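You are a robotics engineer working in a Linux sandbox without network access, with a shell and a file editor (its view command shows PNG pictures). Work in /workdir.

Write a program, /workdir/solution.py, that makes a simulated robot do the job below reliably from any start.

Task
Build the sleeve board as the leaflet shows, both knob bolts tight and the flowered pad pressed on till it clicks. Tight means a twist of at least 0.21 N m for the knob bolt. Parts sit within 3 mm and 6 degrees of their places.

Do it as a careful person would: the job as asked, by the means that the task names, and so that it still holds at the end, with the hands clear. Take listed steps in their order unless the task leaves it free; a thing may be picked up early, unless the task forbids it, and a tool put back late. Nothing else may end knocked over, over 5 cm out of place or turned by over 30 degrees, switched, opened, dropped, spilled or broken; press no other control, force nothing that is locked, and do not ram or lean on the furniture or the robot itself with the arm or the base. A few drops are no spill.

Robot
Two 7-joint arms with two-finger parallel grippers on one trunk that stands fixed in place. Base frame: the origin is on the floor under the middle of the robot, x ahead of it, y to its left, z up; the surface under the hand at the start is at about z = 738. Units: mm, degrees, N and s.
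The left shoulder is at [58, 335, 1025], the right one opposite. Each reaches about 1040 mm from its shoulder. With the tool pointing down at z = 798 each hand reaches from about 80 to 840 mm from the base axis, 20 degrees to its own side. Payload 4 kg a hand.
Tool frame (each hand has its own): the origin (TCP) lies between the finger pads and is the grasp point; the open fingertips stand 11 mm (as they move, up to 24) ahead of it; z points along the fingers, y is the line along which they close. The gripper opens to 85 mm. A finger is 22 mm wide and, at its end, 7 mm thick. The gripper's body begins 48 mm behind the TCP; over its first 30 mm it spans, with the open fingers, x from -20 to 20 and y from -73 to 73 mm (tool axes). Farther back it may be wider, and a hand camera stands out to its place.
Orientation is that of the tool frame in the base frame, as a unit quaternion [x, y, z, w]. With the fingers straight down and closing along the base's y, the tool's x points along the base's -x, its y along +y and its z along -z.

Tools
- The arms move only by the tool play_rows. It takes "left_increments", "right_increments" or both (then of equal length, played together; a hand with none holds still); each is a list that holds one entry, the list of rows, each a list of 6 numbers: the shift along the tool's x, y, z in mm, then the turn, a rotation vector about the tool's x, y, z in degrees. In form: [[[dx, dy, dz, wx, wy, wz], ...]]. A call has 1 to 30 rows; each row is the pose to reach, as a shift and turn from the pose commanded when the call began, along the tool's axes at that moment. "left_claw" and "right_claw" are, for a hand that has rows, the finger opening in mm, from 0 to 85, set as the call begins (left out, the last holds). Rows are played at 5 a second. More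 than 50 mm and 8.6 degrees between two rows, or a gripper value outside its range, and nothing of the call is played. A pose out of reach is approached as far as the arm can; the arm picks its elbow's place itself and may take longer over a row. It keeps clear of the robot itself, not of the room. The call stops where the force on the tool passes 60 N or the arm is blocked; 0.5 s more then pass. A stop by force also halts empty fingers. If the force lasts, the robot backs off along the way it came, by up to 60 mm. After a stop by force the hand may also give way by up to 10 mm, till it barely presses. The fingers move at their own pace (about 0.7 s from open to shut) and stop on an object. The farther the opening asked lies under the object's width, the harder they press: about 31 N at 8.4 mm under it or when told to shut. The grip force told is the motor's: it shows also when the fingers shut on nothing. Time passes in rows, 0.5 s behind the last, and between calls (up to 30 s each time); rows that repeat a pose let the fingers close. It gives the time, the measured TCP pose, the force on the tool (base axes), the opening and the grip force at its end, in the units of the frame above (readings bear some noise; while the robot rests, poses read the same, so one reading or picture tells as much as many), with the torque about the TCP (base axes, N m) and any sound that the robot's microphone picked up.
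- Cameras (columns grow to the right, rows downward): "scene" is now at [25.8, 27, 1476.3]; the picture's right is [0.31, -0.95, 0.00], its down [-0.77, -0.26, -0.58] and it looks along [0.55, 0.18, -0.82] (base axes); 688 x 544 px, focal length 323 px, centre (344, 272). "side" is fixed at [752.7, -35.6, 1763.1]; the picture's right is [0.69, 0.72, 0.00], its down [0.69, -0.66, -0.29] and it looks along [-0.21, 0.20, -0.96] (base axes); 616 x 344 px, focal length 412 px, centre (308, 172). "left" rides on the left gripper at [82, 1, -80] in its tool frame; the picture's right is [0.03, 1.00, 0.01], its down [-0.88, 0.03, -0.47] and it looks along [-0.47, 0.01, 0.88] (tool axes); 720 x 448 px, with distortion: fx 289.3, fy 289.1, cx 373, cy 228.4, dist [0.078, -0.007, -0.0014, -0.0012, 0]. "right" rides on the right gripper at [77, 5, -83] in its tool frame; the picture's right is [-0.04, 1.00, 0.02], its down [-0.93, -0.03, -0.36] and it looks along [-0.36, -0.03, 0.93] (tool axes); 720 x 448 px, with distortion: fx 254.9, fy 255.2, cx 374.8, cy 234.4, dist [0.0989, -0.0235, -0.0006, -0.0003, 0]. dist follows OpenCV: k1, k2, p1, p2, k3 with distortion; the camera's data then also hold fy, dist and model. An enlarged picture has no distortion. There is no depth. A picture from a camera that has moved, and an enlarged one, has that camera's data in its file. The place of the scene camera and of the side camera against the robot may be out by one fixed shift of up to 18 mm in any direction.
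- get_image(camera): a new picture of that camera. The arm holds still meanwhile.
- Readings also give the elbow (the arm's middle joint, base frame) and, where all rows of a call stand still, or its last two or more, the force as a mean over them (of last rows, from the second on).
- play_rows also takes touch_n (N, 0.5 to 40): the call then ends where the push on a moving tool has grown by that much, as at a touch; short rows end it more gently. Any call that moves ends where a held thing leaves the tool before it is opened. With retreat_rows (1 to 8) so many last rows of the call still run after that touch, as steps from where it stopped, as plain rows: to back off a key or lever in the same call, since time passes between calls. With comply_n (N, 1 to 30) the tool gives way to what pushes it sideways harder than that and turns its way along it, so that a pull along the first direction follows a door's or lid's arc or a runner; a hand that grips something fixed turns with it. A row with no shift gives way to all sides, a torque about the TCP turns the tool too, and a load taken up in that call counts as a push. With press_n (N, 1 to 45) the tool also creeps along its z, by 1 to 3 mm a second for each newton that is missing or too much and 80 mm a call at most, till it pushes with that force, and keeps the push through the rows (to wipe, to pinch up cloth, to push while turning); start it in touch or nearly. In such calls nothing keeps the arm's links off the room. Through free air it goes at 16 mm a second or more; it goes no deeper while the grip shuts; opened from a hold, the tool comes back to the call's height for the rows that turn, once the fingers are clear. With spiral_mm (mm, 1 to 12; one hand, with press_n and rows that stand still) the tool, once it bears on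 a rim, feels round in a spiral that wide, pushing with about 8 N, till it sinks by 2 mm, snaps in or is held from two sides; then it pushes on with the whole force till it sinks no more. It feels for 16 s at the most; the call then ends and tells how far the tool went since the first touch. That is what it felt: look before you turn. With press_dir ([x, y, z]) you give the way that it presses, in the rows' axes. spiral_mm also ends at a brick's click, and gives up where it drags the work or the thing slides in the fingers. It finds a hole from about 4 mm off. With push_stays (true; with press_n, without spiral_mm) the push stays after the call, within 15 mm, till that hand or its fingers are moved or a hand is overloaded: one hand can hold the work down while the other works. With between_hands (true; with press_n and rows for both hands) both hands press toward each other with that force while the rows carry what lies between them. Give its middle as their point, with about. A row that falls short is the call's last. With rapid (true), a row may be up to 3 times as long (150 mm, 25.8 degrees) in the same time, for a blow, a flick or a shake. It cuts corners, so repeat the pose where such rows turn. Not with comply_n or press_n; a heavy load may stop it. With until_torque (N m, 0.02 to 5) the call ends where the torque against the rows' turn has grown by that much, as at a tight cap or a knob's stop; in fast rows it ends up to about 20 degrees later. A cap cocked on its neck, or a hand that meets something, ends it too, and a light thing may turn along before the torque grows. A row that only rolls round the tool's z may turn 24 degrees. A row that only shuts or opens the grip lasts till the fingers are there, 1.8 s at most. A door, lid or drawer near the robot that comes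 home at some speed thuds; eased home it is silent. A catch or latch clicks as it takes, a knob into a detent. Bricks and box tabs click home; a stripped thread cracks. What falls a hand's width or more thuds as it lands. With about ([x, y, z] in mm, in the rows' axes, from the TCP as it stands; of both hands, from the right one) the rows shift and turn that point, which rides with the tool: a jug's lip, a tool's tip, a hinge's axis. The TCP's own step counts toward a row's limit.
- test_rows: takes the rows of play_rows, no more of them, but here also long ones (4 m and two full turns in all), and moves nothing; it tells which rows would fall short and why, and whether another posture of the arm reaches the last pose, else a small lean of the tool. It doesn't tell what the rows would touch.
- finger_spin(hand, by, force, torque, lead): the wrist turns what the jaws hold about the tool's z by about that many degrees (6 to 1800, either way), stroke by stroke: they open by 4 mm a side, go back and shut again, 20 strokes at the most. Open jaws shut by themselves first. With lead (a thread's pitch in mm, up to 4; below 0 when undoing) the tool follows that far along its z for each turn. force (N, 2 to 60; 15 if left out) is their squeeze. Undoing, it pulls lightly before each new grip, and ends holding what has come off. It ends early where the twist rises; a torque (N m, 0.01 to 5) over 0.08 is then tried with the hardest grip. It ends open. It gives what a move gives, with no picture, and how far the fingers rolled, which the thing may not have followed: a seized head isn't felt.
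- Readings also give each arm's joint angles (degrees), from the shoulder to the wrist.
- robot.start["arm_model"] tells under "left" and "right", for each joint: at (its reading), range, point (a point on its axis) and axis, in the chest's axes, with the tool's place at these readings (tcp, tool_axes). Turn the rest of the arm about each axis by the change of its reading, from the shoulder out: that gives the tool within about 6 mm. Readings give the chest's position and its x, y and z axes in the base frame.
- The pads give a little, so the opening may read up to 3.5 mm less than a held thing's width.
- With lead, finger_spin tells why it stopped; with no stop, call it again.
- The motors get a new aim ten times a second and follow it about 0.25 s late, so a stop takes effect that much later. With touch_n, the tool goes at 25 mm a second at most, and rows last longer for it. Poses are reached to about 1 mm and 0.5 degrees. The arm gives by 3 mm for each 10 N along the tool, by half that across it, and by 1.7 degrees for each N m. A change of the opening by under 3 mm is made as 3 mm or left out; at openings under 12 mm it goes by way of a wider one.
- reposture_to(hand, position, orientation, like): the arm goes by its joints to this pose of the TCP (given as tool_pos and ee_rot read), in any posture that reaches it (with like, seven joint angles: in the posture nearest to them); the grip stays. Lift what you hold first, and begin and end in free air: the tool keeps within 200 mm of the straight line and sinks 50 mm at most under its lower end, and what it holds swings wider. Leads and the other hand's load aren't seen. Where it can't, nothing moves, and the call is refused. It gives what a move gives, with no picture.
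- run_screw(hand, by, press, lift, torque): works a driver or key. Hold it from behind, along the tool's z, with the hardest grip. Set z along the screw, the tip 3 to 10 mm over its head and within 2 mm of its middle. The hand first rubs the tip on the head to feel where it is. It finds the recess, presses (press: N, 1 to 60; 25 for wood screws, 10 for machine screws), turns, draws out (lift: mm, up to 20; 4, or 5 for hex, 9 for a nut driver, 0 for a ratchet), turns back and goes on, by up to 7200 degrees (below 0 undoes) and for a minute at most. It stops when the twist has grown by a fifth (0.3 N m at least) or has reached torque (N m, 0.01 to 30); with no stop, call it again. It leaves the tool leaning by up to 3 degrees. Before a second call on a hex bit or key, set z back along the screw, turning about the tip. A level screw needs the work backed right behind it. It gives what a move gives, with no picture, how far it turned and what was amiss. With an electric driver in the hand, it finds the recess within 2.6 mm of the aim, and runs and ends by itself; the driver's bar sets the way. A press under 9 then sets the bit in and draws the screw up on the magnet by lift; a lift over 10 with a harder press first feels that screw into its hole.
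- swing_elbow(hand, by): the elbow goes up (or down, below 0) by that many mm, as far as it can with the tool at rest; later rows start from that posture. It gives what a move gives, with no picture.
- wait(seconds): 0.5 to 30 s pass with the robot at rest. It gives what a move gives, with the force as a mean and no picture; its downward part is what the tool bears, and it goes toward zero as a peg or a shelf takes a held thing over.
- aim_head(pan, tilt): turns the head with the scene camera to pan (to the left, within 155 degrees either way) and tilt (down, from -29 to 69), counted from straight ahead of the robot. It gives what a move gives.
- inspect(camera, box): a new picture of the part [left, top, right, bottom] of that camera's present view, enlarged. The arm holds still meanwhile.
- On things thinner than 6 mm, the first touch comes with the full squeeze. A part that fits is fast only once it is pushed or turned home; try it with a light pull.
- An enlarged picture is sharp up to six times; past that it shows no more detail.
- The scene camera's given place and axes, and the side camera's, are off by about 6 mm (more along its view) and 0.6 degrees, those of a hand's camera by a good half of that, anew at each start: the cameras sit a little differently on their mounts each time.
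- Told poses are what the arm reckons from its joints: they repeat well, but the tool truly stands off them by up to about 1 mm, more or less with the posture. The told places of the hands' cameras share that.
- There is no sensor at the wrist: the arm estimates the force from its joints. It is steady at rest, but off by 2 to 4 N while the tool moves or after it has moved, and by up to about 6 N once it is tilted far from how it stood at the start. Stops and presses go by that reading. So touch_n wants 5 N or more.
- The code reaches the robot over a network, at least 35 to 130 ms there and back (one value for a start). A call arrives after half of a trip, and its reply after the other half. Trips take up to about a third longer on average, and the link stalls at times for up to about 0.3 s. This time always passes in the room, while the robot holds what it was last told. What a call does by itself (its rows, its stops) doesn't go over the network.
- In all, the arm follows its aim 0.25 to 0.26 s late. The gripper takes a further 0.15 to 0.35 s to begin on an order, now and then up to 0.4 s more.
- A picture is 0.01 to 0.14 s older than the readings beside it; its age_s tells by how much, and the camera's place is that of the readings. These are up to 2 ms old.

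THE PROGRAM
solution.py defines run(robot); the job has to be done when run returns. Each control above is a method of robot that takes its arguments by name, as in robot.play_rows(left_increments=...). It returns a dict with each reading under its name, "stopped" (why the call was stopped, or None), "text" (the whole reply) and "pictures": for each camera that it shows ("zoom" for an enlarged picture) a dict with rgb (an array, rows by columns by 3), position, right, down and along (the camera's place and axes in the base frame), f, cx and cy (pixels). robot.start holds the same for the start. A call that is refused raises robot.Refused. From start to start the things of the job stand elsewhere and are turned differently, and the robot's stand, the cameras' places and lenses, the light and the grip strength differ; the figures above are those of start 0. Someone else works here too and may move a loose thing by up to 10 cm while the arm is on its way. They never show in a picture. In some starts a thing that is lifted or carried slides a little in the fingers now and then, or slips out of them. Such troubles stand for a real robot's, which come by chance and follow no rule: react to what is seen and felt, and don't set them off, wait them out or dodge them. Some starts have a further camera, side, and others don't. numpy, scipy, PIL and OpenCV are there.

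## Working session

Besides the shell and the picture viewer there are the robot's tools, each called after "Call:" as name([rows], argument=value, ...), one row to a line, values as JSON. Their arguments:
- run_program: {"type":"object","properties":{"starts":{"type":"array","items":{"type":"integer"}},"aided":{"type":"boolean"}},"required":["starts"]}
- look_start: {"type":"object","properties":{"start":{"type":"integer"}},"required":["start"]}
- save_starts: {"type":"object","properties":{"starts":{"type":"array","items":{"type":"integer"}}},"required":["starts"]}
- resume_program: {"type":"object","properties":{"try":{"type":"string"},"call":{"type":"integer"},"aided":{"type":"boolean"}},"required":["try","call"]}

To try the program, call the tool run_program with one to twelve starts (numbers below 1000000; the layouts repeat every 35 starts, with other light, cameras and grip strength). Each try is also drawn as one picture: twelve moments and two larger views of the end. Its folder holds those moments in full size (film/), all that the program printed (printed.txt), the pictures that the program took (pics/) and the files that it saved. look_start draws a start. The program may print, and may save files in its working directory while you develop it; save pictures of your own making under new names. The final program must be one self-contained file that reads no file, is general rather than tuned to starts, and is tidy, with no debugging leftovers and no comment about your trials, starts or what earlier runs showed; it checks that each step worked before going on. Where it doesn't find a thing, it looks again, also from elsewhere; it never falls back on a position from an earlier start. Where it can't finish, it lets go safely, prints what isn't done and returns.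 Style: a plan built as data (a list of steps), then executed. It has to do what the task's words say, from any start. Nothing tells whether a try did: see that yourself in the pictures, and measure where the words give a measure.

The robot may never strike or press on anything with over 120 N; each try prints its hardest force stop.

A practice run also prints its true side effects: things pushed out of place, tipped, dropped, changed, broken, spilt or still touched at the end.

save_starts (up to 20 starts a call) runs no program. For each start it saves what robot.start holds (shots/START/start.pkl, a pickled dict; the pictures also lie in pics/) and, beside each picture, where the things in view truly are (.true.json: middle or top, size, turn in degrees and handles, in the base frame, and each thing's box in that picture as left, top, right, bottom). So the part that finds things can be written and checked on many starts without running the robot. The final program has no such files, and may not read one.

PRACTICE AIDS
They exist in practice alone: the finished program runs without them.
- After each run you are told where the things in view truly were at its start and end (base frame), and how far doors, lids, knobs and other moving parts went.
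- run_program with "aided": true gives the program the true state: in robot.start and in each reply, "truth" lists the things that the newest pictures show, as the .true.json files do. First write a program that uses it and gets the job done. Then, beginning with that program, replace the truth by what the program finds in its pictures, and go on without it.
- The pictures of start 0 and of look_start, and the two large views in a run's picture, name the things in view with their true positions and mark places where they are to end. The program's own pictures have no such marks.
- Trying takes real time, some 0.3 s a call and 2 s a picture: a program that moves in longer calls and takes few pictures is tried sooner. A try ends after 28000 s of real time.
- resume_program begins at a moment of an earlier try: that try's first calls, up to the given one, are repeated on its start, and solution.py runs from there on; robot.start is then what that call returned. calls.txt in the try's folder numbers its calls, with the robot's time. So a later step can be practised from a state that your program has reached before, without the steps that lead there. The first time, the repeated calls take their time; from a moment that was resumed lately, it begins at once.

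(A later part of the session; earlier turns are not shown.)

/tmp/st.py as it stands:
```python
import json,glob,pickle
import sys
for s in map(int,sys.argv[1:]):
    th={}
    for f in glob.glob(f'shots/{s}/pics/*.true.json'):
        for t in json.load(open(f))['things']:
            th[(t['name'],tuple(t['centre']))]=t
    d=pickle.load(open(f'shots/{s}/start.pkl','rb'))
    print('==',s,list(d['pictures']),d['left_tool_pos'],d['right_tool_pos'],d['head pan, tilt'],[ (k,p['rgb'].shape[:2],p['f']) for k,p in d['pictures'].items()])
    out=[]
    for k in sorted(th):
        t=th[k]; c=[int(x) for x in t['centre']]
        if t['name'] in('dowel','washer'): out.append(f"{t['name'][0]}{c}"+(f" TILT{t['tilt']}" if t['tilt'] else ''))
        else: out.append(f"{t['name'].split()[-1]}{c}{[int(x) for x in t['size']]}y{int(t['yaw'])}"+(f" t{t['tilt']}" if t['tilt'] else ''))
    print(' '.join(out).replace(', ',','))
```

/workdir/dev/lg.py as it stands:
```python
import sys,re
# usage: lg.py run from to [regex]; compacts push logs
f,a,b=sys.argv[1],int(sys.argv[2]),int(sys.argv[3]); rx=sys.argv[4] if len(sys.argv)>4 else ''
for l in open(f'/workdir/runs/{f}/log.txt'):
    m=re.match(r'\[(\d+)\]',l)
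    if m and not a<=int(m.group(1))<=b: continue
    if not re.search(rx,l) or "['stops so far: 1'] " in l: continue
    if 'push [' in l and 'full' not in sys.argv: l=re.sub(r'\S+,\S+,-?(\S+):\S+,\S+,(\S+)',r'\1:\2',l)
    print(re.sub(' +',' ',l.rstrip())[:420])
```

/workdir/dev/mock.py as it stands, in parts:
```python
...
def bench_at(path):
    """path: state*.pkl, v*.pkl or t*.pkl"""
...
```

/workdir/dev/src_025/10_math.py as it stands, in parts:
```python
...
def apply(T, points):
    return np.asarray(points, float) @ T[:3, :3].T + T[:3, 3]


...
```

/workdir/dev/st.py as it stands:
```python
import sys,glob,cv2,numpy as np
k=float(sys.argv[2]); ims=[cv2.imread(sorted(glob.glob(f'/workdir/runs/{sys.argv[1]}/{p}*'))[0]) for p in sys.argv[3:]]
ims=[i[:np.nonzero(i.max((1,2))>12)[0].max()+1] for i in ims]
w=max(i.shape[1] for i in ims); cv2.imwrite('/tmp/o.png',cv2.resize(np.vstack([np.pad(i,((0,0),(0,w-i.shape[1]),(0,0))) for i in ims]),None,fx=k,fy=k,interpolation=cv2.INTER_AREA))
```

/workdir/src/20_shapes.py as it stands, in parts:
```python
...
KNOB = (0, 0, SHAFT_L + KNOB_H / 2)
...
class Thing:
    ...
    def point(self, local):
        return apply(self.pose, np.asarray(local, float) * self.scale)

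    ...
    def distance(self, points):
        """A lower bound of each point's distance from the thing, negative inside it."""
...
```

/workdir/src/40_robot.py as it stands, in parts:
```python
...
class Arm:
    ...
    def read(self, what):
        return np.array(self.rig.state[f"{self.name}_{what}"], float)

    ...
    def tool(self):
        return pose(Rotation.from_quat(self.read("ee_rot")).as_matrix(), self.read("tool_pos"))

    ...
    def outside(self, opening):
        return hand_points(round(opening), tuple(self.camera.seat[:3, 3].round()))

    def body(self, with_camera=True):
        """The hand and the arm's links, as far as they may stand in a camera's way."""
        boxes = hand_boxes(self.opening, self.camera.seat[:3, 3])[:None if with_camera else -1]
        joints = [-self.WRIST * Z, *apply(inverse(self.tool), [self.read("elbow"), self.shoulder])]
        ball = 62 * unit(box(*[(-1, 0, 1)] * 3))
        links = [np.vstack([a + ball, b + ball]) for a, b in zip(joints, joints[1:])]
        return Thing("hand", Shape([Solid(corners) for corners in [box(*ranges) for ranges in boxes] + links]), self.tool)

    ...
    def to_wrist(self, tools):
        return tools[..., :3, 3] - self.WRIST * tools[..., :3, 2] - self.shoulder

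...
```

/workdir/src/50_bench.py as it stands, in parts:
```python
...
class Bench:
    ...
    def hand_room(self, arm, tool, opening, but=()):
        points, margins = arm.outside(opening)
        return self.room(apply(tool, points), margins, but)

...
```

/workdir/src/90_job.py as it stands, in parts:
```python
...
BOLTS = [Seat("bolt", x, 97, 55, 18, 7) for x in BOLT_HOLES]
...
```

```bash
cd /workdir && grep -l "slipped out\|left the tool" runs/*/printed.txt runs/*/log.txt 2>/dev/null | head -20; grep -h "not where it was" runs/*/printed.txt | sort | uniq -c; for r in runs/025_* runs/026_*; do echo -n "$r: "; awk '/STEP/{if(s)printf "%s:%d/%d ",s,g,p; s=$3;g=0;p=0} /grip change/{g++} / push /{p++}' $r/log.txt; echo; done
```

```text
runs/011_start0/printed.txt
runs/016_start0/printed.txt
runs/016_start9/printed.txt
runs/016_start0/log.txt
runs/016_start9/log.txt
runs/017_start0/log.txt
runs/026_start108/log.txt
      1 press the pad on till it clicks: the pad is not where it was seen
      7 press the second dowel into the riser: the dowel is not where it was seen
      1 put the first knob bolt in: the bolt is not where it was seen
runs/025_start105: 1:0/0 2:2/2 3:2/2 4:2/2 5:2/2 6:2/2 7:2/2 8:2/1 9:2/1 10:2/2 11:2/2 12:0/0 13:2/4 
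runs/025_start106: 1:0/0 2:2/2 3:2/2 4:2/2 5:2/2 6:2/2 7:2/2 8:2/1 9:2/1 10:8/8 11:2/2 12:0/0 13:0/0 13:2/4 
runs/025_start107: 1:0/0 2:2/2 3:2/2 4:2/2 5:2/2 6:2/2 7:2/2 8:2/1 9:2/1 10:2/2 11:2/2 12:0/0 13:2/1 13:2/4 
runs/025_start114: 1:0/0 2:2/2 3:2/2 4:2/2 5:2/2 6:2/2 7:2/2 8:2/1 9:2/1 10:0/0 10:2/2 11:2/2 12:0/0 13:2/4 
runs/026_start108: 1:0/0 2:2/2 3:2/2 4:2/2 5:2/2 6:2/2 7:2/2 8:2/1 9:2/1 10:2/3 11:0/0 11:2/2 12:0/0 13:2/4 
runs/026_start109: 1:0/0 2:2/2 3:2/2 4:2/2 5:2/2 6:2/2 7:2/2 8:2/1 9:2/1 10:2/2 11:2/2 12:0/0 12:0/0 13:0/0 13:0/0 13:0/0 13:0/0 13:0/0 13:0/0 13:0/0 
runs/026_start112: 1:0/0 2:2/2 3:2/2 4:2/2 5:2/2 6:2/2 7:2/2 8:2/1 9:2/1 10:2/2 11:2/2 12:0/0 13:2/4 
runs/026_start119: 1:0/0 2:2/2 3:2/2 4:2/2 5:2/2 6:2/2 7:2/2 8:2/1 9:2/1 10:0/0 10:0/0 10:2/2 11:8/20 9:0/0 9:0/0 9:0/0 9:0/0 9:2/1 11:2/5 
runs/026_start122: 1:0/0 2:2/2 3:2/2 4:2/2 5:2/2 6:0/0 6:0/0 6:0/0 6:0/0 6:0/0 6:0/0 6:0/0 
runs/026_start125: 1:0/0 2:2/2 3:2/2 4:2/2 5:2/2 6:0/0 6:0/0 6:2/2 7:2/2 8:2/1 9:2/1 10:2/2 11:2/2 12:0/0 13:2/4 
```

```bash
cd /workdir && python3 dev/lg.py 026_start108 815 845 | cut -c1-200; echo; python3 dev/lg.py 025_start107 715 790 | cut -c1-200; echo; python3 dev/lg.py 025_start106 770 805 | cut -c1-200; echo; awk '/STEP 10/,/STEP 11/' runs/025_start106/log.txt | grep -v "grip change" | cut -c1-170
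```

```text
[815] ! finger_spin ['fingers rolled: 800.0', 'strokes: 5']
[820] measure_seated bolt[634.7 107.3 812.7] y27.5 t0.2 m0.89 0.93 0.87
[820] seated True [ 0.21 -0.8 2.71]
[827] ! finger_spin ['fingers rolled: 1010.0', 'strokes: 6']
[832] measure_seated bolt[633.5 108.1 810. ] y24.9 t0.2 m0.91 1.00 0.86
[832] seated True [-0.28 -0.57 -0.06]
[835] ! finger_spin ['fingers rolled: 360.0', 'strokes: 4', 'stopped: the grip shut on nothing']
[836] ! play_rows ['stopped in row 3 (left hand): the held thing left the tool; the commanded pose is now the measured one']
[839] measure_seated bolt[629.7 108.8 809.7] y66.8 t0.4 m0.89 1.00 0.81
[839] seated True [ 0.33 -1.17 -0.36]

[719] measure_grip pad[656.2 175.4 863. ] y-90.7 t2.8 m0.83 0.85 0.88 0.79
[719] grip change [-1.11 -0.15 0.56] [ 2.86 0.11 -0.02] plank [ 0.24 -0.02 0. ] open 53.2
[723] measure_grip pad[654.9 174. 848.1] y-90.6 t0.2 m0.78 0.71 0.88 0.77
[723] grip change [ 0.35 -0.09 0.56] [ 0.29 -0.03 -0.03] plank [-0.36 -0.39 0. ] open 53.2
[737] push [ 9.2 12. ] [ 0. 1.4 -0.5] 1.4:-0 2.6:-0 4.2:0 5.0:1 5.1:2 5.9:5 8.7:5 7.9:4
[742] measure_seated pad[655. 173.7 835.5] y-91.1 t1.8 m0.81 0.65 0.92 0.87
[742] seated False [1.02 2.02 0.93]
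[745] measure_seated pad[655. 173.9 835.5] y-91.1 t1.9 m0.81 0.70 0.90 0.84
[745] seated False [1.03 2.1 0.84]
[745] TROUBLE the pad is not in its place | snap_on bring confirm_seated 67.6 85.0
[745] RECOVER
[770] stock stand[ 686.8 -143.4 754.7] y-85.6 t0.1 | lacking [] hints []
[770] STEP 13 press the pad on till it clicks cpu 115
[774] examine pad[655.1 173.4 836.3] y-91.2 t0.1 m0.84 0.62 0.95 0.94
[779] picked pad left cost 0.0 lean 0 open 53.2 of 51.8 F 37.1
[784] measure_grip pad[655.7 175. 863.1] y-90.1 t1.5 m0.92 0.89 0.93 0.93
[784] grip change [-0.43 -1.33 0.94] [ 1.14 -0.14 -0.23] plank [-0.47 -1.15 0. ] open 53.2
[788] measure_grip pad[655. 173.3 848.9] y-90.5 t0.4 m0.80 0.84 0.88 0.71
[788] grip change [-0.31 -0.33 -0.18] [-0.24 -0.04 -0.11] plank [ 0.04 -0.22 0. ] open 53.2

[775] examine pad[408.3 478. 748.9] y-106.5 t0.2 m0.27 0.59 0.19 0.07
[775] TROUBLE the pad is not where it was seen | snap_on bring fetch pick examine 70.0 58.0
[775] RECOVER
[799] stock stand[ 423.6 -167.8 760.5] y-114.4 t0.1 pad[387.2 546.3 749. ] y-106.8 t0.1 | lacking [] hints []
[799] STEP 13 press the pad on till it clicks cpu 114
[803] examine pad[387.1 545.7 749.3] y-106.7 t0.0 m0.92 0.93 0.94 0.84

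[492] STEP 10 put the first knob bolt in cpu 82
[497]   examine bolt[337.6  41.5 747.4] y46.3 t82.3  m0.62 0.50 0.61 0.75
[505] picked bolt left cost 0.5 lean 40 open 28.3 of 28.1 F 32.5 
[509]   measure_grip bolt[547.3 352.8 909.7] y11.9 t1.4  m0.74 0.75 0.73
[512]   measure_grip bolt[548.2 351.5 893.4] y12.1 t1.3  m0.81 0.82 0.80
[525]   push [4.3 9. ] [-1.9 -0.4  0.9] 0.1,0.2,-1.3:-3,0,1 0.0,0.3,-3.6:-2,-1,1 0.1,0.3,-3.3:-2,-1,1 0.1,0.0,-4.5:-2,-0,2 0.2,0.0,-4.3:-2,-0,2
[541]   push [76.24  9.  ] [-2.3  1.6  2.9] -0.1,0.0,-2.3:-2,1,2 0.0,0.0,-3.1:-2,1,-0 -0.1,-0.1,-4.5:-3,-0,0 0.1,0.0,-6.2:-2,0,1 0.1,0.0,-7.3:-2,0,1 0.2,-0.1,-9.6:-3,1,1 
[544]   measure_grip bolt[547.7 351.6 893.5] y12.2 t0.8  m0.80 0.83 0.77
[547]   measure_grip bolt[547.6 350.7 893.1] y12.1 t0.5  m0.80 0.79 0.81
[553]   push [4.3 9. ] [-0.9  0.2  0.3] 0.2,0.1,-1.3:-2,-0,1 0.0,0.1,-2.3:-2,-0,1 0.2,-0.5,-4.2:-2,-1,0 0.1,-0.3,-4.0:-2,-1,1
[569]   push [76.89  9.  ] [-2.  -0.8  0.9] -0.1,0.0,-1.4:-4,0,1 -0.1,0.1,-2.7:-2,-1,-0 -0.3,0.1,-4.9:-2,-0,0 -0.3,0.2,-6.1:-3,0,1 0.0,0.2,-7.2:-0,0,2 0.3,-0.5,-9.5:-2,0,
[572]   measure_grip bolt[548.7 351.5 895. ] y12.3 t1.1  m0.82 0.86 0.77
[575]   measure_grip bolt[548.7 350.9 892.7] y12.2 t0.4  m0.79 0.80 0.77
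[582]   push [4.3 9. ] [-1.1 -0.7  0.6] 0.1,-0.1,-1.0:-2,-0,0 0.1,0.1,-3.3:-3,-0,1 0.1,0.0,-3.2:-3,-0,1 0.2,0.0,-4.3:-2,1,1 0.2,0.3,-5.1:-2,0,0
[599]   push [76.61  9.  ] [-1.5 -0.2  0.9] 0.1,0.2,-2.2:-1,-1,2 -0.1,0.1,-3.5:-3,0,0 0.0,0.1,-5.3:-2,1,0 0.1,-0.1,-6.5:-3,0,0 0.4,0.0,-8.8:-2,0,1 -0.6,0.0,-9.8:-2,0,1 0.
[602]   measure_grip bolt[548.7 351.7 893.6] y12.3 t1.0  m0.82 0.83 0.80
[605]   measure_grip bolt[546.6 351.4 892.8] y12.3 t0.3  m0.81 0.84 0.77
[611]   push [4.3 9. ] [-0.5  0.7  1.1] 0.0,0.1,-1.3:-2,0,2 0.2,-0.1,-2.7:-2,1,1 0.3,0.1,-4.1:-3,1,2 0.3,0.1,-4.2:-3,1,2
[637]   push [76.63  9.  ] [-1.6  0.8  1.3] 0.4,0.1,-1.7:-2,0,1 -0.3,-0.2,-3.1:-1,-0,1 0.0,-0.3,-5.5:-0,-0,2 -0.2,0.0,-6.3:-2,0,1 0.0,-0.3,-7.7:-2,-1,2 0.0,1.2,-9.5:-1,-0
[641]   measure_seated bolt[547.1 351.5 798.3] y22.8 t0.6  m0.90 0.97 0.80
[641]    seated True [-0.74  0.93 -0.08]
[641] STEP 11 put the second knob bolt in cpu 92
```

```bash
cd /workdir && python3 dev/lg.py 026_start108 839 860 | cut -c1-200; grep -h "stock\|rod" runs/026_start122/log.txt | head -24 | cut -c1-330; python3 dev/st.py 026_start122 0.7 f0360
```

```text
[839] measure_seated bolt[629.7 108.8 809.7] y66.8 t0.4 m0.89 1.00 0.81
[839] seated True [ 0.33 -1.17 -0.36]
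[846] ! finger_spin ['fingers rolled: 2.0', 'strokes: 2', 'stopped: the twist at the wrist rose to the torque asked for']
[847] ! finger_spin ['fingers rolled: 60.0', 'strokes: 1']
[851] measure_seated bolt[629.8 109.2 809.6] y66.3 t0.1 m0.96 1.00 0.93
[851] seated True [-0.15 -0.43 -0.39]
[853] STEP 13 press the pad on till it clicks cpu 170
[858] examine pad[521.5 363.7 760.1] y-107.0 t0.0 m0.92 0.87 0.97
[76]    rod 0.89 washer[ 640.7 -162.5  784.8] y0.0 t1.3
[76]    rod 0.75 washer[ 652.5 -230.1  784.7] y-0.1 t5.1
[76]    rod 0.89 dowel[ 794.2 -120.6  760.3] y-0.0 t2.1
[76]    rod 0.82 dowel[589.9 -71.1 760.5] y-0.0 t1.0
[76]    rod 0.71 dowel[532.  -30.1 760.5] y0.0 t1.0
[76]    rod 0.41 dowel[714.7  71.8 756.5] y-172.9 t44.9
[76]    rod 0.34 dowel[518.7 105.5 769.3] y-113.9 t69.2
[76]    rod 0.32 dowel[517.1  81.  770.6] y-117.2 t69.7
[76]    rod 0.81 bolt[ 706.3 -367.3  750.5] y173.6 t82.6
[76]    rod 0.54 bolt[ 735.1 -249.2  749.1] y-100.6 t80.8
[76]    rod 0.32 bolt[685.2 419.3 751.1] y0.0 t85.2
[76] stock board[762.5 148.6 751.8] y-94.4 t0.1 riser[670.8 386.3 769.7] y177.2 t0.1 stand[ 646.4 -196.6  761. ] y-80.9 t0.1 pad[531.4  88.9 749.3] y-75.9 t0.1 leaflet[973.9 190.1 887.8] y3.1 t0.0 washer[ 640.7 -162.5  783.1] y0.0 t0.0 washer[ 652.5 -230.1  783.2] y0.0 t0.0 dowel[ 794.2 -120.6  760. ] y0.0 t0.0 dowel[589.9 -71.1
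[89]    rod 0.64 dowel[570.5   2.1 775.1] y-71.2 t38.2
[89]    rod 0.63 bolt[ 735.5 -247.4  751.9] y-101.9 t83.8
[89] stock dowel[570.5   2.1 775.1] y-71.2 t38.2 bolt[ 735.5 -247.4  751.9] y-101.9 t83.8 | lacking [] hints []
[383]    rod 0.89 washer[ 640.7 -162.4  784.6] y0.0 t1.9
[383]    rod 0.76 washer[ 652.5 -230.9  784.3] y-0.0 t0.9
[383]    rod 0.44 dowel[713.3  69.  758.3] y-172.4 t47.2
[383]    rod 0.35 dowel[518.7 105.3 769.3] y-115.2 t69.0
[383]    rod 0.80 bolt[ 706.1 -366.9  750.5] y173.3 t82.4
[383]    rod 0.54 bolt[ 734.6 -249.1  749.3] y-100.2 t80.7
[383] stock board[762.3 148.6 751.8] y-94.3 t0.1 stand[ 646.3 -196.6  761. ] y-80.9 t0.1 pad[531.3  89.  749.3] y-75.9 t0.1 washer[ 640.7 -162.4  783.1] y0.0 t0.0 washer[ 652.5 -230.9  783.2] y0.0 t0.0 bolt[ 706.1 -366.9  750.5] y173.3 t82.4 | lacking ['dowel', 'bolt'] hints [[735.0, -249.0, 749.0], [713.0, 69.0, 758.0], [519.0,
[396]    rod 0.65 dowel[552.7  10.6 777.1] y-65.0 t42.4
[396]    rod 0.62 bolt[ 736.8 -248.6  750.3] y-102.6 t82.7
```

View /tmp/o.png

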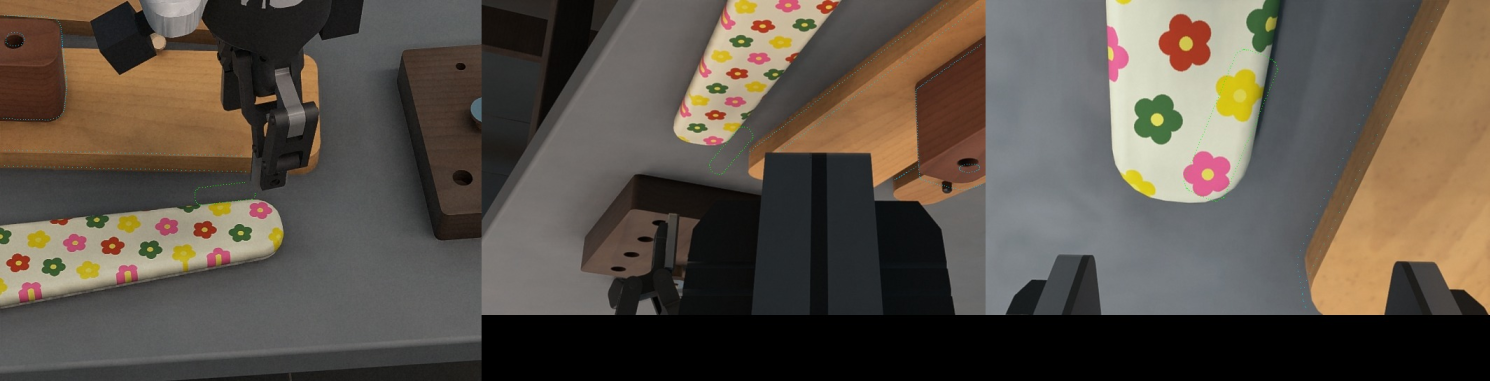

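```bash
cd /workdir && python3 dev/lg.py 026_start125 300 640 'exam|TROU|picked|rod.*bolt|rod.*t[4-9]' | cut -c1-170; python3 dev/st.py 026_start125 0.7 f0539 f0315
```

```text
[315] examine dowel[ 654.9 -272.8 752.4] y-0.0 t0.1 m0.99 0.98 0.00 1.00
[315] TROUBLE no hand can take the dowel as it lies | press_in bring fetch pick 0.0 60.5
[338] rod 0.76 washer[ 693.7 -221.8 775.7] y-0.1 t4.8
[338] rod 0.71 bolt[ 877. -210.2 743. ] y151.1 t82.8
[338] rod 0.66 bolt[ 562. -107.8 742.6] y97.8 t83.5
[349] examine dowel[ 655.3 -273.1 752.4] y0.0 t0.2 m0.99 0.98 1.00 0.99
[349] TROUBLE no hand can take the dowel as it lies | press_in bring fetch pick 84.7 60.5
[373] rod 0.71 bolt[ 877.2 -210.3 742.8] y151.0 t82.9
[373] rod 0.62 bolt[ 560.2 -108. 741.3] y94.9 t82.0
[384] examine dowel[ 655.2 -273.2 752.4] y-0.0 t0.1 m0.98 0.98 1.00 0.97
[390] picked dowel right cost 2.0 lean 45 open 11.2 of 11.4 F 35.6
[452] examine board[875.6 152.5 744.2] y99.5 t0.1 m0.97 0.99 0.96 0.96
[457] picked board left cost 4.0 lean 30 open 7.7 of 7.1 F 36.1 {'makeshift': True}
[466] examine board[760.1 539.3 745.2] y39.8 t0.1 m0.95 1.00 0.91 0.90
[473] picked board left cost 1.0 lean 15 open 58.3 of 57.8 F 35.1
[525] examine washer[ 703.4 -154.9 774.3] y0.0 t0.0 m0.91 0.86 0.98 0.83
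[531] picked washer left cost 2.1 lean 22 open 22.4 of 22.9 F 36.4
[556] examine washer[ 693.2 -221.1 774.6] y0.0 t0.0 m0.92 0.87 1.00 0.81
[561] picked washer left cost 2.5 lean 30 open 22.4 of 22.9 F 35.7
[593] examine bolt[ 564.2 -107.1 737.9] y99.4 t81.3 m0.70 0.90 0.67 0.56
[599] picked bolt left cost 0.6 lean 40 open 28.4 of 27.6 F 35.8
```

View /tmp/o.png

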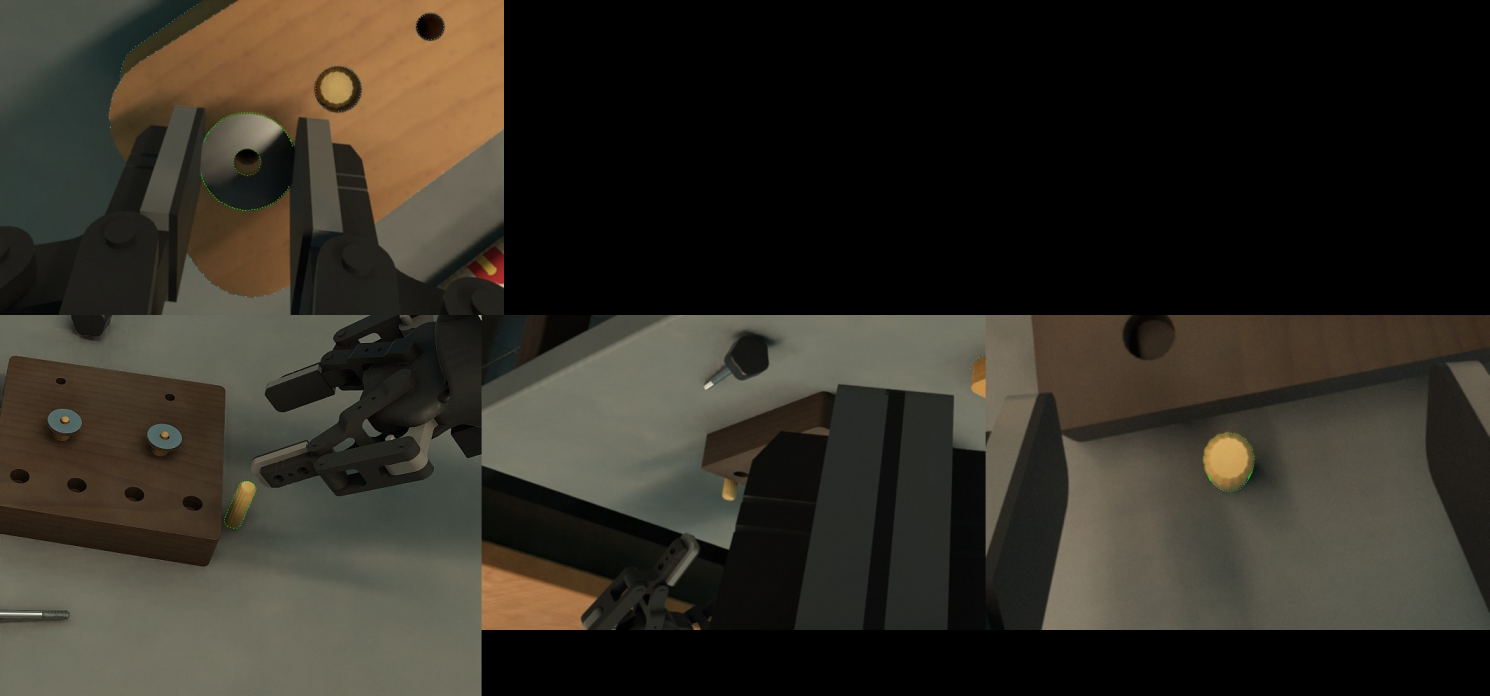

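```bash
cd /workdir && python3 dev/lg.py 026_start119 60 645 'exam.*bolt|TROU|picked bolt|rod.*bolt' | cut -c1-170; grep -h "examine bolt" runs/02[56]*/log.txt | cut -c1-100; python3 dev/st.py 026_start119 0.7 f0539 f0696
```

```text
[79] rod 0.73 bolt[ 313.6 -159.5 742.2] y-124.7 t82.3
[79] rod 0.48 bolt[ 406.5 -486.7 748.3] y92.7 t92.8
[79] rod 0.32 bolt[841.4 214.7 744.8] y11.2 t92.5
[92] rod 0.61 bolt[ 410.2 -485.1 742.3] y96.0 t82.4
[539] examine bolt[ 408.2 -486.9 716.7] y102.2 t72.2 m0.29 0.17 0.32
[539] TROUBLE the bolt is not where it was seen | bring fetch pick examine 85.0 60.4
[562] rod 0.72 bolt[ 313.5 -159.4 742.5] y-124.6 t82.6
[562] rod 0.51 bolt[ 408.2 -486.1 744.1] y95.2 t87.4
[562] rod 0.31 bolt[713.2 586.3 742.4] y-177.5 t76.0
[575] rod 0.60 bolt[ 410.2 -485.2 742.7] y96.0 t83.7
[585] examine bolt[ 411.7 -484.6 721.7] y95.8 t73.4 m0.52 0.51 0.27 0.60
[585] TROUBLE no hand can take the bolt as it lies | bring fetch pick 85.0 60.4
[608] rod 0.71 bolt[ 313. -159.4 742.4] y-124.7 t83.0
[608] rod 0.51 bolt[ 407.9 -486.3 744.6] y94.9 t87.8
[608] rod 0.31 bolt[835.9 214.7 744.6] y10.8 t92.1
[621] rod 0.64 bolt[ 409.7 -484.3 742. ] y96.4 t82.6
[631] examine bolt[ 409.9 -484.3 738.4] y97.5 t79.7 m0.62 0.96 0.53 0.59
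[639] picked bolt right cost 0.3 lean 40 open 27.6 of 26.9 F 40.8
[499]   examine bolt[487.2 -98.1 745. ] y-87.2 t82.8  m0.60 0.51 0.54 0.72
[564]   examine bolt[433.1  12.  741.8] y1.5 t81.5  m0.62 0.75 0.64 0.48
[497]   examine bolt[337.6  41.5 747.4] y46.3 t82.3  m0.62 0.50 0.61 0.75
[649]   examine bolt[416.2 -15.1 747.5] y0.2 t81.1  m0.67 0.71 0.65 0.66
[489]   examine bolt[ 538.5 -122.6  742.9] y-62.1 t83.0  m0.71 0.63 0.86 0.77
[546]   examine bolt[629.1 -20.4 743.7] y-20.3 t82.3  m0.90 0.87 0.88 0.96
[562]   examine bolt[580.2 -28.5 741.7] y-142.2 t82.2  m0.79 0.79 0.80
[503]   examine bolt[ 404.2 -376.6  744.7] y-151.3 t82.0  m0.87 0.84 0.88 0.89
[546]   examine bolt[ 402.  -328.9  744.7] y158.5 t85.1  m0.59 0.41 0.77
[606]   examine bolt[ 607.6 -178.8  745.4] y-125.1 t82.2  m0.90 0.90 0.00 0.90
[619]   examine bolt[ 643.6 -178.3  744.6] y-105.6 t82.0  m0.81 0.79 0.55 0.98
[574]   examine bolt[ 534.7 -175.5  751.5] y99.0 t79.5  m0.46 0.42 0.53 0.43
[658]   examine bolt[ 747.5 -189.4  751.9] y126.8 t82.2  m0.59 0.74 0.00 0.54
[701]   examine bolt[ 750.9 -193.5  758.5] y127.1 t82.6  m0.61 0.50 0.00 0.66
[714]   examine bolt[ 578.1 -184.4  752.5] y145.1 t82.7  m0.73 0.78 0.69
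[518]   examine bolt[ 608.5 -107.9  776.9] y-110.5 t77.5  m0.83 0.70 0.00 0.91
[577]   examine bolt[ 748.  -152.8  748.9] y-100.8 t84.9  m0.61 0.50 0.43 0.87
[500]   examine bolt[300.7 -23.9 746.4] y40.4 t82.0  m0.64 0.66 0.91 0.36
[572]   examine bolt[ 542.2 -244.4  746.9] y137.5 t80.7  m0.78 0.76 0.95 0.77
[588]   examine bolt[ 550.8 -328.9  746.3] y-118.4 t82.3  m0.74 0.56 0.69 0.94
[539]   examine bolt[ 408.2 -486.9  716.7] y102.2 t72.2  m0.29 0.17 0.32
[585]   examine bolt[ 411.7 -484.6  721.7] y95.8 t73.4  m0.52 0.51 0.27 0.60
[631]   examine bolt[ 409.9 -484.3  738.4] y97.5 t79.7  m0.62 0.96 0.53 0.59
[696]   examine bolt[ 314.5 -160.5  740.7] y-125.1 t82.3  m0.66 0.50 0.83
[1158]   examine bolt[ 317.9 -160.2  740.5] y-127.9 t83.9  m0.62 0.47 0.78
[593]   examine bolt[ 564.2 -107.1  737.9] y99.4 t81.3  m0.70 0.90 0.67 0.56
[652]   examine bolt[ 874.9 -209.2  742.1] y151.3 t83.3  m0.76 0.73 0.75 0.79
```

View /tmp/o.png

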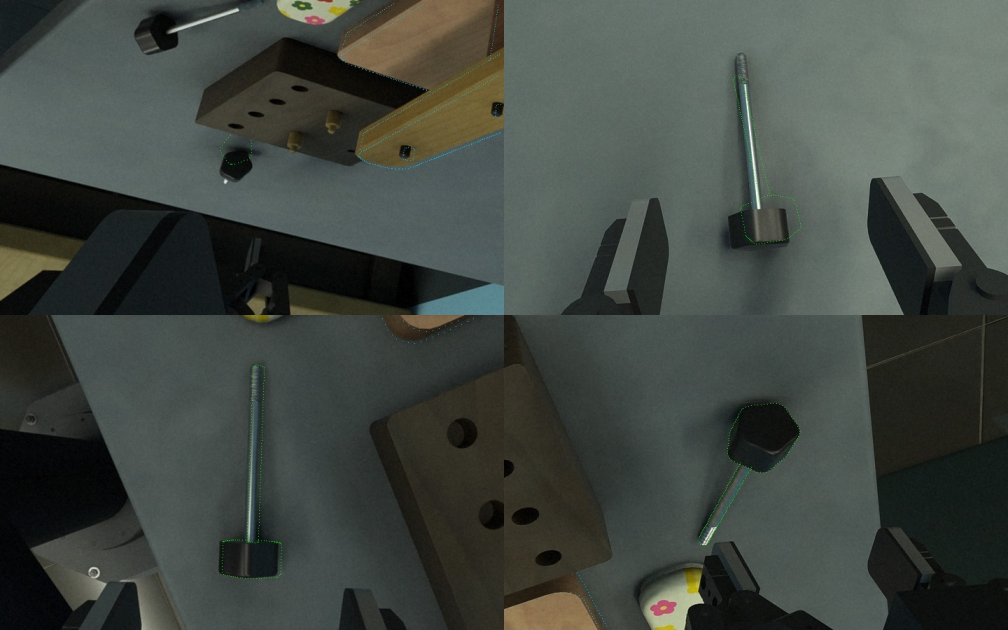

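```bash
cd /workdir && python3 dev/lg.py 026_start109 600 790 'exam|TROU|picked|seated|spin' | cut -c1-170; python3 dev/st.py 026_start109 0.7 f0730 f0645
```

```text
[626] measure_seated bolt[557.1 228.8 804.3] y13.0 t0.9 m0.90 0.81 0.99
[626] seated True [-1.37 -0.87 4.68]
[638] measure_seated bolt[569.4 286.5 803.8] y-52.4 t0.5 m0.83 0.69 0.90
[638] seated True [ 0.69 -0.05 4.21]
[640] ! finger_spin ['fingers rolled: 1030.0', 'strokes: 6']
[645] measure_seated bolt[569.7 287.3 801.3] y-72.5 t1.2 m0.92 0.89 0.94
[645] seated True [-0.8 0.98 1.73]
[646] TROUBLE the fingers met something on their way to the knob | tighten screw_down 49.9 45.1
[684] measure_seated bolt[568.4 287.2 801.5] y-73.6 t0.6 m0.83 0.79 0.84
[684] seated True [ 0.28 -1.78 1.91]
[692] ! finger_spin ['fingers rolled: 786.0', 'strokes: 6', 'stopped: the twist at the wrist rose to the torque asked for']
[693] ! finger_spin ['fingers rolled: 60.0', 'strokes: 1']
[697] measure_seated bolt[568.8 287.8 799. ] y-84.8 t0.1 m0.93 0.88 0.96
[697] seated True [-0.63 -0.7 -0.59]
[700] measure_seated bolt[557.6 229.2 804.1] y13.6 t0.3 m0.90 0.84 0.93
[700] seated True [ 0.08 -0.22 4.51]
[707] ! finger_spin ['fingers rolled: 830.0', 'strokes: 6']
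[712] measure_seated bolt[557.5 229.1 801.3] y2.7 t1.1 m0.38 0.33 0.40
[712] seated True [-1.04 0.53 1.66]
[717] ! finger_spin ['fingers rolled: 991.0', 'strokes: 7', 'stopped: the twist at the wrist rose to the torque asked for']
[718] ! finger_spin ['fingers rolled: 41.0', 'strokes: 2', 'stopped: the twist at the wrist rose to the torque asked for']
[722] measure_seated bolt[557.7 229. 799.1] y-16.8 t1.2 m0.87 0.94 0.81
[722] seated True [ 0.28 1.83 -0.51]
[730] examine pad[471.1 283.8 749. ] y78.8 t0.1 m0.83 0.66 0.95 0.92
[730] TROUBLE no hand can take the pad as it lies | snap_on bring fetch lay_aside pick 62.9 59.3
[759] examine pad[471.1 284.7 748.9] y78.8 t0.1 m0.86 0.73 0.89 0.94
[759] TROUBLE no hand can take the pad as it lies | snap_on bring fetch lay_aside pick 62.4 85.0
[782] TROUBLE no hand can take the pad as it lies | snap_on bring fetch pick 85.0 85.0
```

View /tmp/o.png

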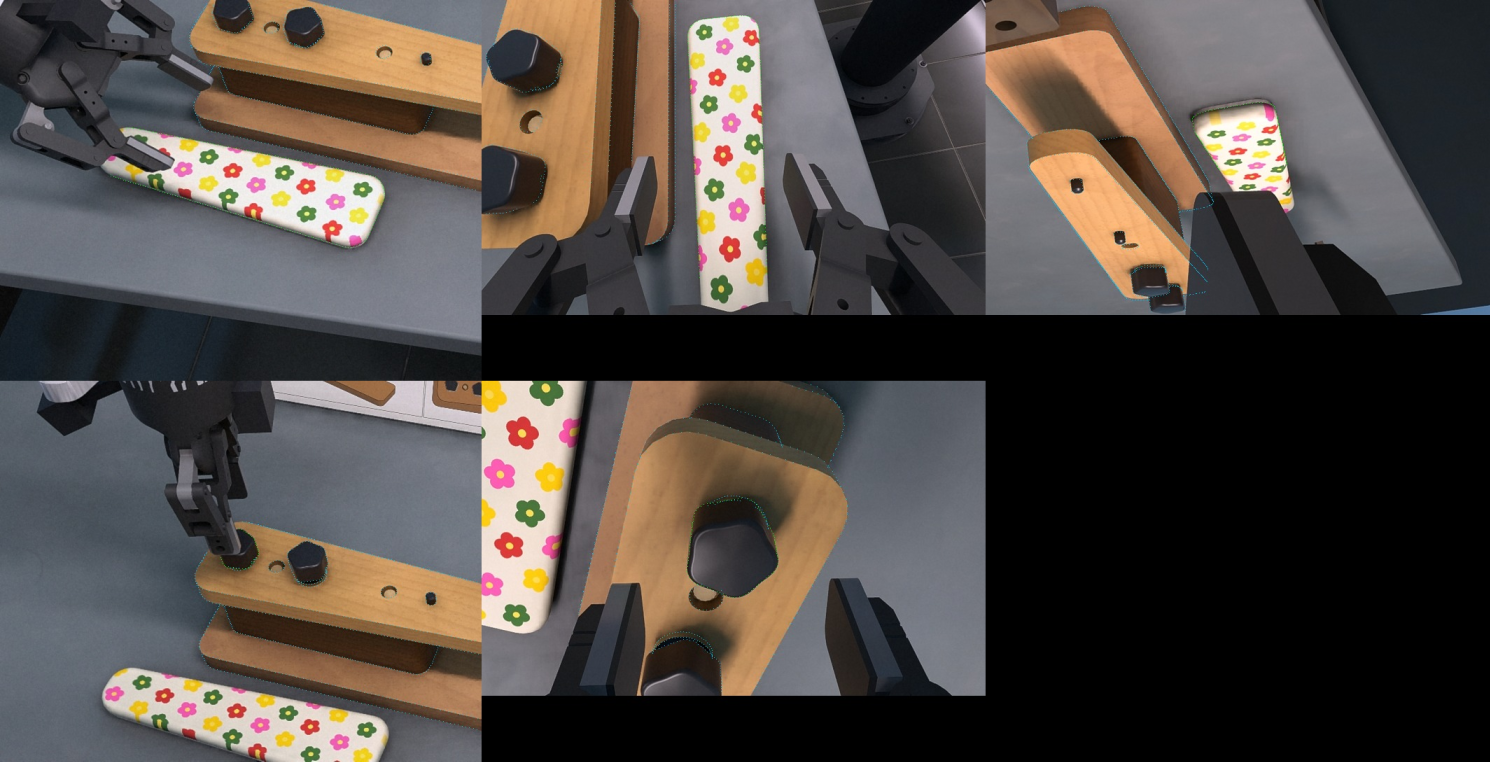

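```bash
cd /workdir && grep -h "touch" runs/02[56]*/log.txt | cut -c1-220 | head -20; cat dev/restore.py dev/peek.py; ls runs/026_start109/state* | tail -3; grep -h -B3 "left the tool" runs/016_start{0,9}/log.txt runs/017_start0/log.txt | cut -c1-170
```

```text
def restore(b,d):
    b.things=[Thing(k,SHAPES[k] if c is None else Shape([Solid(c,False)]),T,s) for k,T,s,c in d['things']]
    built=[b.things[i] for i in d['built']]; b.plank=built[0] if built else None; b.seated=dict(zip([SEATS[i] for i in d['seats']] if 'seats' in d else SEATS,built[1:]))
    b.level,b.scale,b.edges=d['level'],d['scale'],d['edges']
    for c,T in zip((b.rig.head,b.rig.left.camera,b.rig.right.camera),d['corr']): c.correction=T
    for a,h in zip(b.rig.arms,d['held']):
        if h: a.held,a.grip,a.taken_at=b.things[h[0]],h[1],h[2]

def run(robot):
    rig=Rig(robot); a=min(rig.arms,key=lambda a:a.tool[2,3])
    print(a.name,a.tool[:3,3].round(1),np.round(yaw_and_lean(a.tool)[0]),yaw_and_lean(a.tool)[1].round(),a.opening,a.read('gripper_force'),a.force,robot.start.get('stopped'))
    p=apply(a.tool,Z*20)
    cv2.imwrite('/tmp/peek.png',np.hstack([c.look(p,45).rgb[:448,:,::-1] for c in (rig.head,a.camera,rig.other(a).camera)])[::1,::1]); cv2.imwrite('peek.png',cv2.imread('/tmp/peek.png'))
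runs/026_start109/state0858_13.pkl
runs/026_start109/state0886_13.pkl
runs/026_start109/state0891_14.pkl
[59] time 73.6698727607727 14.542615827
[69]   examine dowel[617.3  86.8 775. ] y103.0 t0.4  true[617, 87, 775] y103 t0 m0.99 ['0.96', '0.98', '1.00']
[74] picked dowel left cost 0.0 lean 0 open 11.6 of 11.9 F 30.9
[75]   ! play_rows ['heard: thud', 'stopped in row 12 (left hand): the held thing left the tool; the commanded pose is now the measured one'] ['heard']
--
[240] TRUE riser [67.79 -0.27 47.52] [17.97 78.13] -105.0 0
[243]   examine dowel[385.3 -97.7 755.5] y97.0 t0.3  true[385, -98, 756] y97 t0 m0.99 ['1.00', '0.95']
[250] picked dowel left cost 0.0 lean 0 open 11.5 of 11.8 F 33.0
[251]   ! play_rows ['heard: thud', 'stopped in row 6 (left hand): the held thing left the tool; the commanded pose is now the measured one'] ['heard']
--
[617] TRUE bolt [ 0.46  1.27 60.03] [  6.31 112.16] -165.0 0
[623]   examine pad[412.2 210.5 747. ] y107.8 t0.2  true[412, 210, 746] y108 t0 m0.91 ['0.86', '1.00', '0.88']
[630] picked pad left cost 0.5 lean 0 open 54.5 of 53.3 F 30.4
[631]   ! play_rows ['heard: thud', 'stopped in row 10 (left hand): the held thing left the tool; the commanded pose is now the measured one'] ['heard']
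```

```bash
cd /workdir && grep -h "! play_rows" runs/02[56]*/log.txt | grep -v "heard" | cut -c1-230 | head -20; grep -h "heard" runs/02[56]*/log.txt | cut -d' ' -f2- | sort | uniq -c; sed -n '645,648p' runs/026_start109/calls.txt | cut -c1-300
```

```text
[836]   ! play_rows ['stopped in row 3 (left hand): the held thing left the tool; the commanded pose is now the measured one']
[646]   ! play_rows ["stopped in row 8 (left hand): the force on the tool changed by as much as was asked; the commanded pose now lies on the row's line, as far along as the tool got"]
[858]   ! play_rows ['stopped in row 2 (left hand): the arm was blocked; the commanded pose is now the measured one']
      7   ! play_rows ['heard: snap']
645 895.2 s inspect
646 898.8 s play_rows
647 900.3 s play_rows
648 901.5 s play_rows
```

```bash
cd /workdir && cat > /tmp/a.py <<'E'
from mock import *
for p in ('026_start109/v0645.pkl','026_start109/t0646.pkl'):
    b,vs,d=bench_at(p); a=b.rig.left
    k=b.seated[BOLTS[0]]
    print(a.tool[:3,3]-k.point(KNOB),a.force,a.read('torque'),a.joints,b.hand_room(a,a.tool,a.opening),b.rig.right.force)
E
dev/py /tmp/a.py; grep -l "arm was blocked" runs/02[56]*/log.txt; grep -h -B4 -A3 "arm was blocked" runs/02[56]*/log.txt | cut -c1-200
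```

```text
runs/026_start125/log.txt
[832]   push [ 7.29 12.  ] [ 0.  -1.9 -0.7] 0.2,-0.3,-1.6:0,-2,-1 0.6,-0.1,-3.1:-0,-2,-2 0.2,0.1,-4.7:-0,-1,-2 0.2,0.2,-5.6:-1,-2,-1 -0.4,0.2,-5.9:2,-2,2 -0.3,0.7,-6.7:2,-2,4 -0.4,0.4,-7.2:3,0,7 -0.3,
[837]   measure_seated pad[744.2 123.6 833.1] y-95.1 t0.9  m0.92 0.97 0.89 0.90
[837]    seated True [-0.11 -0.64  1.1 ]
[851]   ! play_rows ['heard: snap']
[858]   ! play_rows ['stopped in row 2 (left hand): the arm was blocked; the commanded pose is now the measured one']
[859]   push [10.44 48.    4.44] [-0.4 -0.9 -0.6] -0.2,0.1,-1.2:-0,-2,-1 0.1,0.1,-2.6:-0,-1,-1 0.4,-0.7,-3.7:-0,-2,0 0.2,-0.2,-3.7:-2,-3,3 0.1,-0.2,-3.8:-1,-2,6 -0.2,-0.1,-4.0:0,-4,7 -0.2,-0.1,-4.0:-1
[860]    pressed -0.8
[875]   push [10.84 30.    4.84] [ 1.1 -1.3 -1.9] 0.1,0.1,-1.2:0,-2,-2 -0.6,0.0,-3.0:2,-1,-1 0.5,0.2,-4.9:0,-2,-0 0.0,-0.3,-5.3:1,-1,2 -0.3,-0.3,-5.3:-0,-1,5 -0.3,-0.3,-5.3:-0,-2,7 -0.3,-0.3,-5.3:-2,-Traceback (most recent call last):
  File "/tmp/a.py", line 4, in <module>
    k=b.seated[BOLTS[0]]
      ~~~~~~~~^^^^^^^^^^
KeyError: Seat(kind='bolt', x=0, mouth=97, caught=55, release=18, home=7)
```

```bash
cd /workdir && cat > /tmp/a.py <<'E'
from mock import *
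for p in ('026_start109/t0646.pkl','026_start109/v0645.pkl'):
    b,vs,d=bench_at(p); a=b.rig.left
    k=b.seated.get(BOLTS[0]) or k
    print(a.tool[:3,3]-k.point(KNOB),a.force,a.read('torque'),a.joints,b.hand_room(a,a.tool,a.opening),b.rig.right.force)
    r=b.rig.right; print(r.body().distance(apply(a.tool,a.outside(50)[0])).min(), a.read('elbow'),r.read('elbow'),a.to_wrist(a.tool)+a.shoulder,r.to_wrist(r.tool)+r.shoulder)
E
dev/py /tmp/a.py
```

```text
[-0.72  0.92 17.74] [-3.8 -0.5 -1.4] [ 0.25 -0.34 -0.04] [ 17.8  38.3  21.9  89.5 -16.6  55.3 -88.6] 9.414183763327287 [ 1.5 -0.1 -0.2]
150.61103188172967 [ 312.   255.1 1352.8] [ 294.9 -224.  1356.9] [ 567.01  289.79 1173.39] [ 478.63 -167.02 1108.49]
[ 0.98 -1.08 50.54] [ 1.3  1.5 -0.6] [-0.16  0.42 -0.1 ] [ 18.9  36.2  23.   86.6 -15.1  60.2 -90.3] 18.16619967555454 [ 1.5  0.1 -0.1]
162.39433311858306 [ 299.   253.9 1362.9] [ 294.9 -224.  1356.9] [ 569.82  284.35 1206.2 ] [ 478.63 -167.02 1108.49]
```

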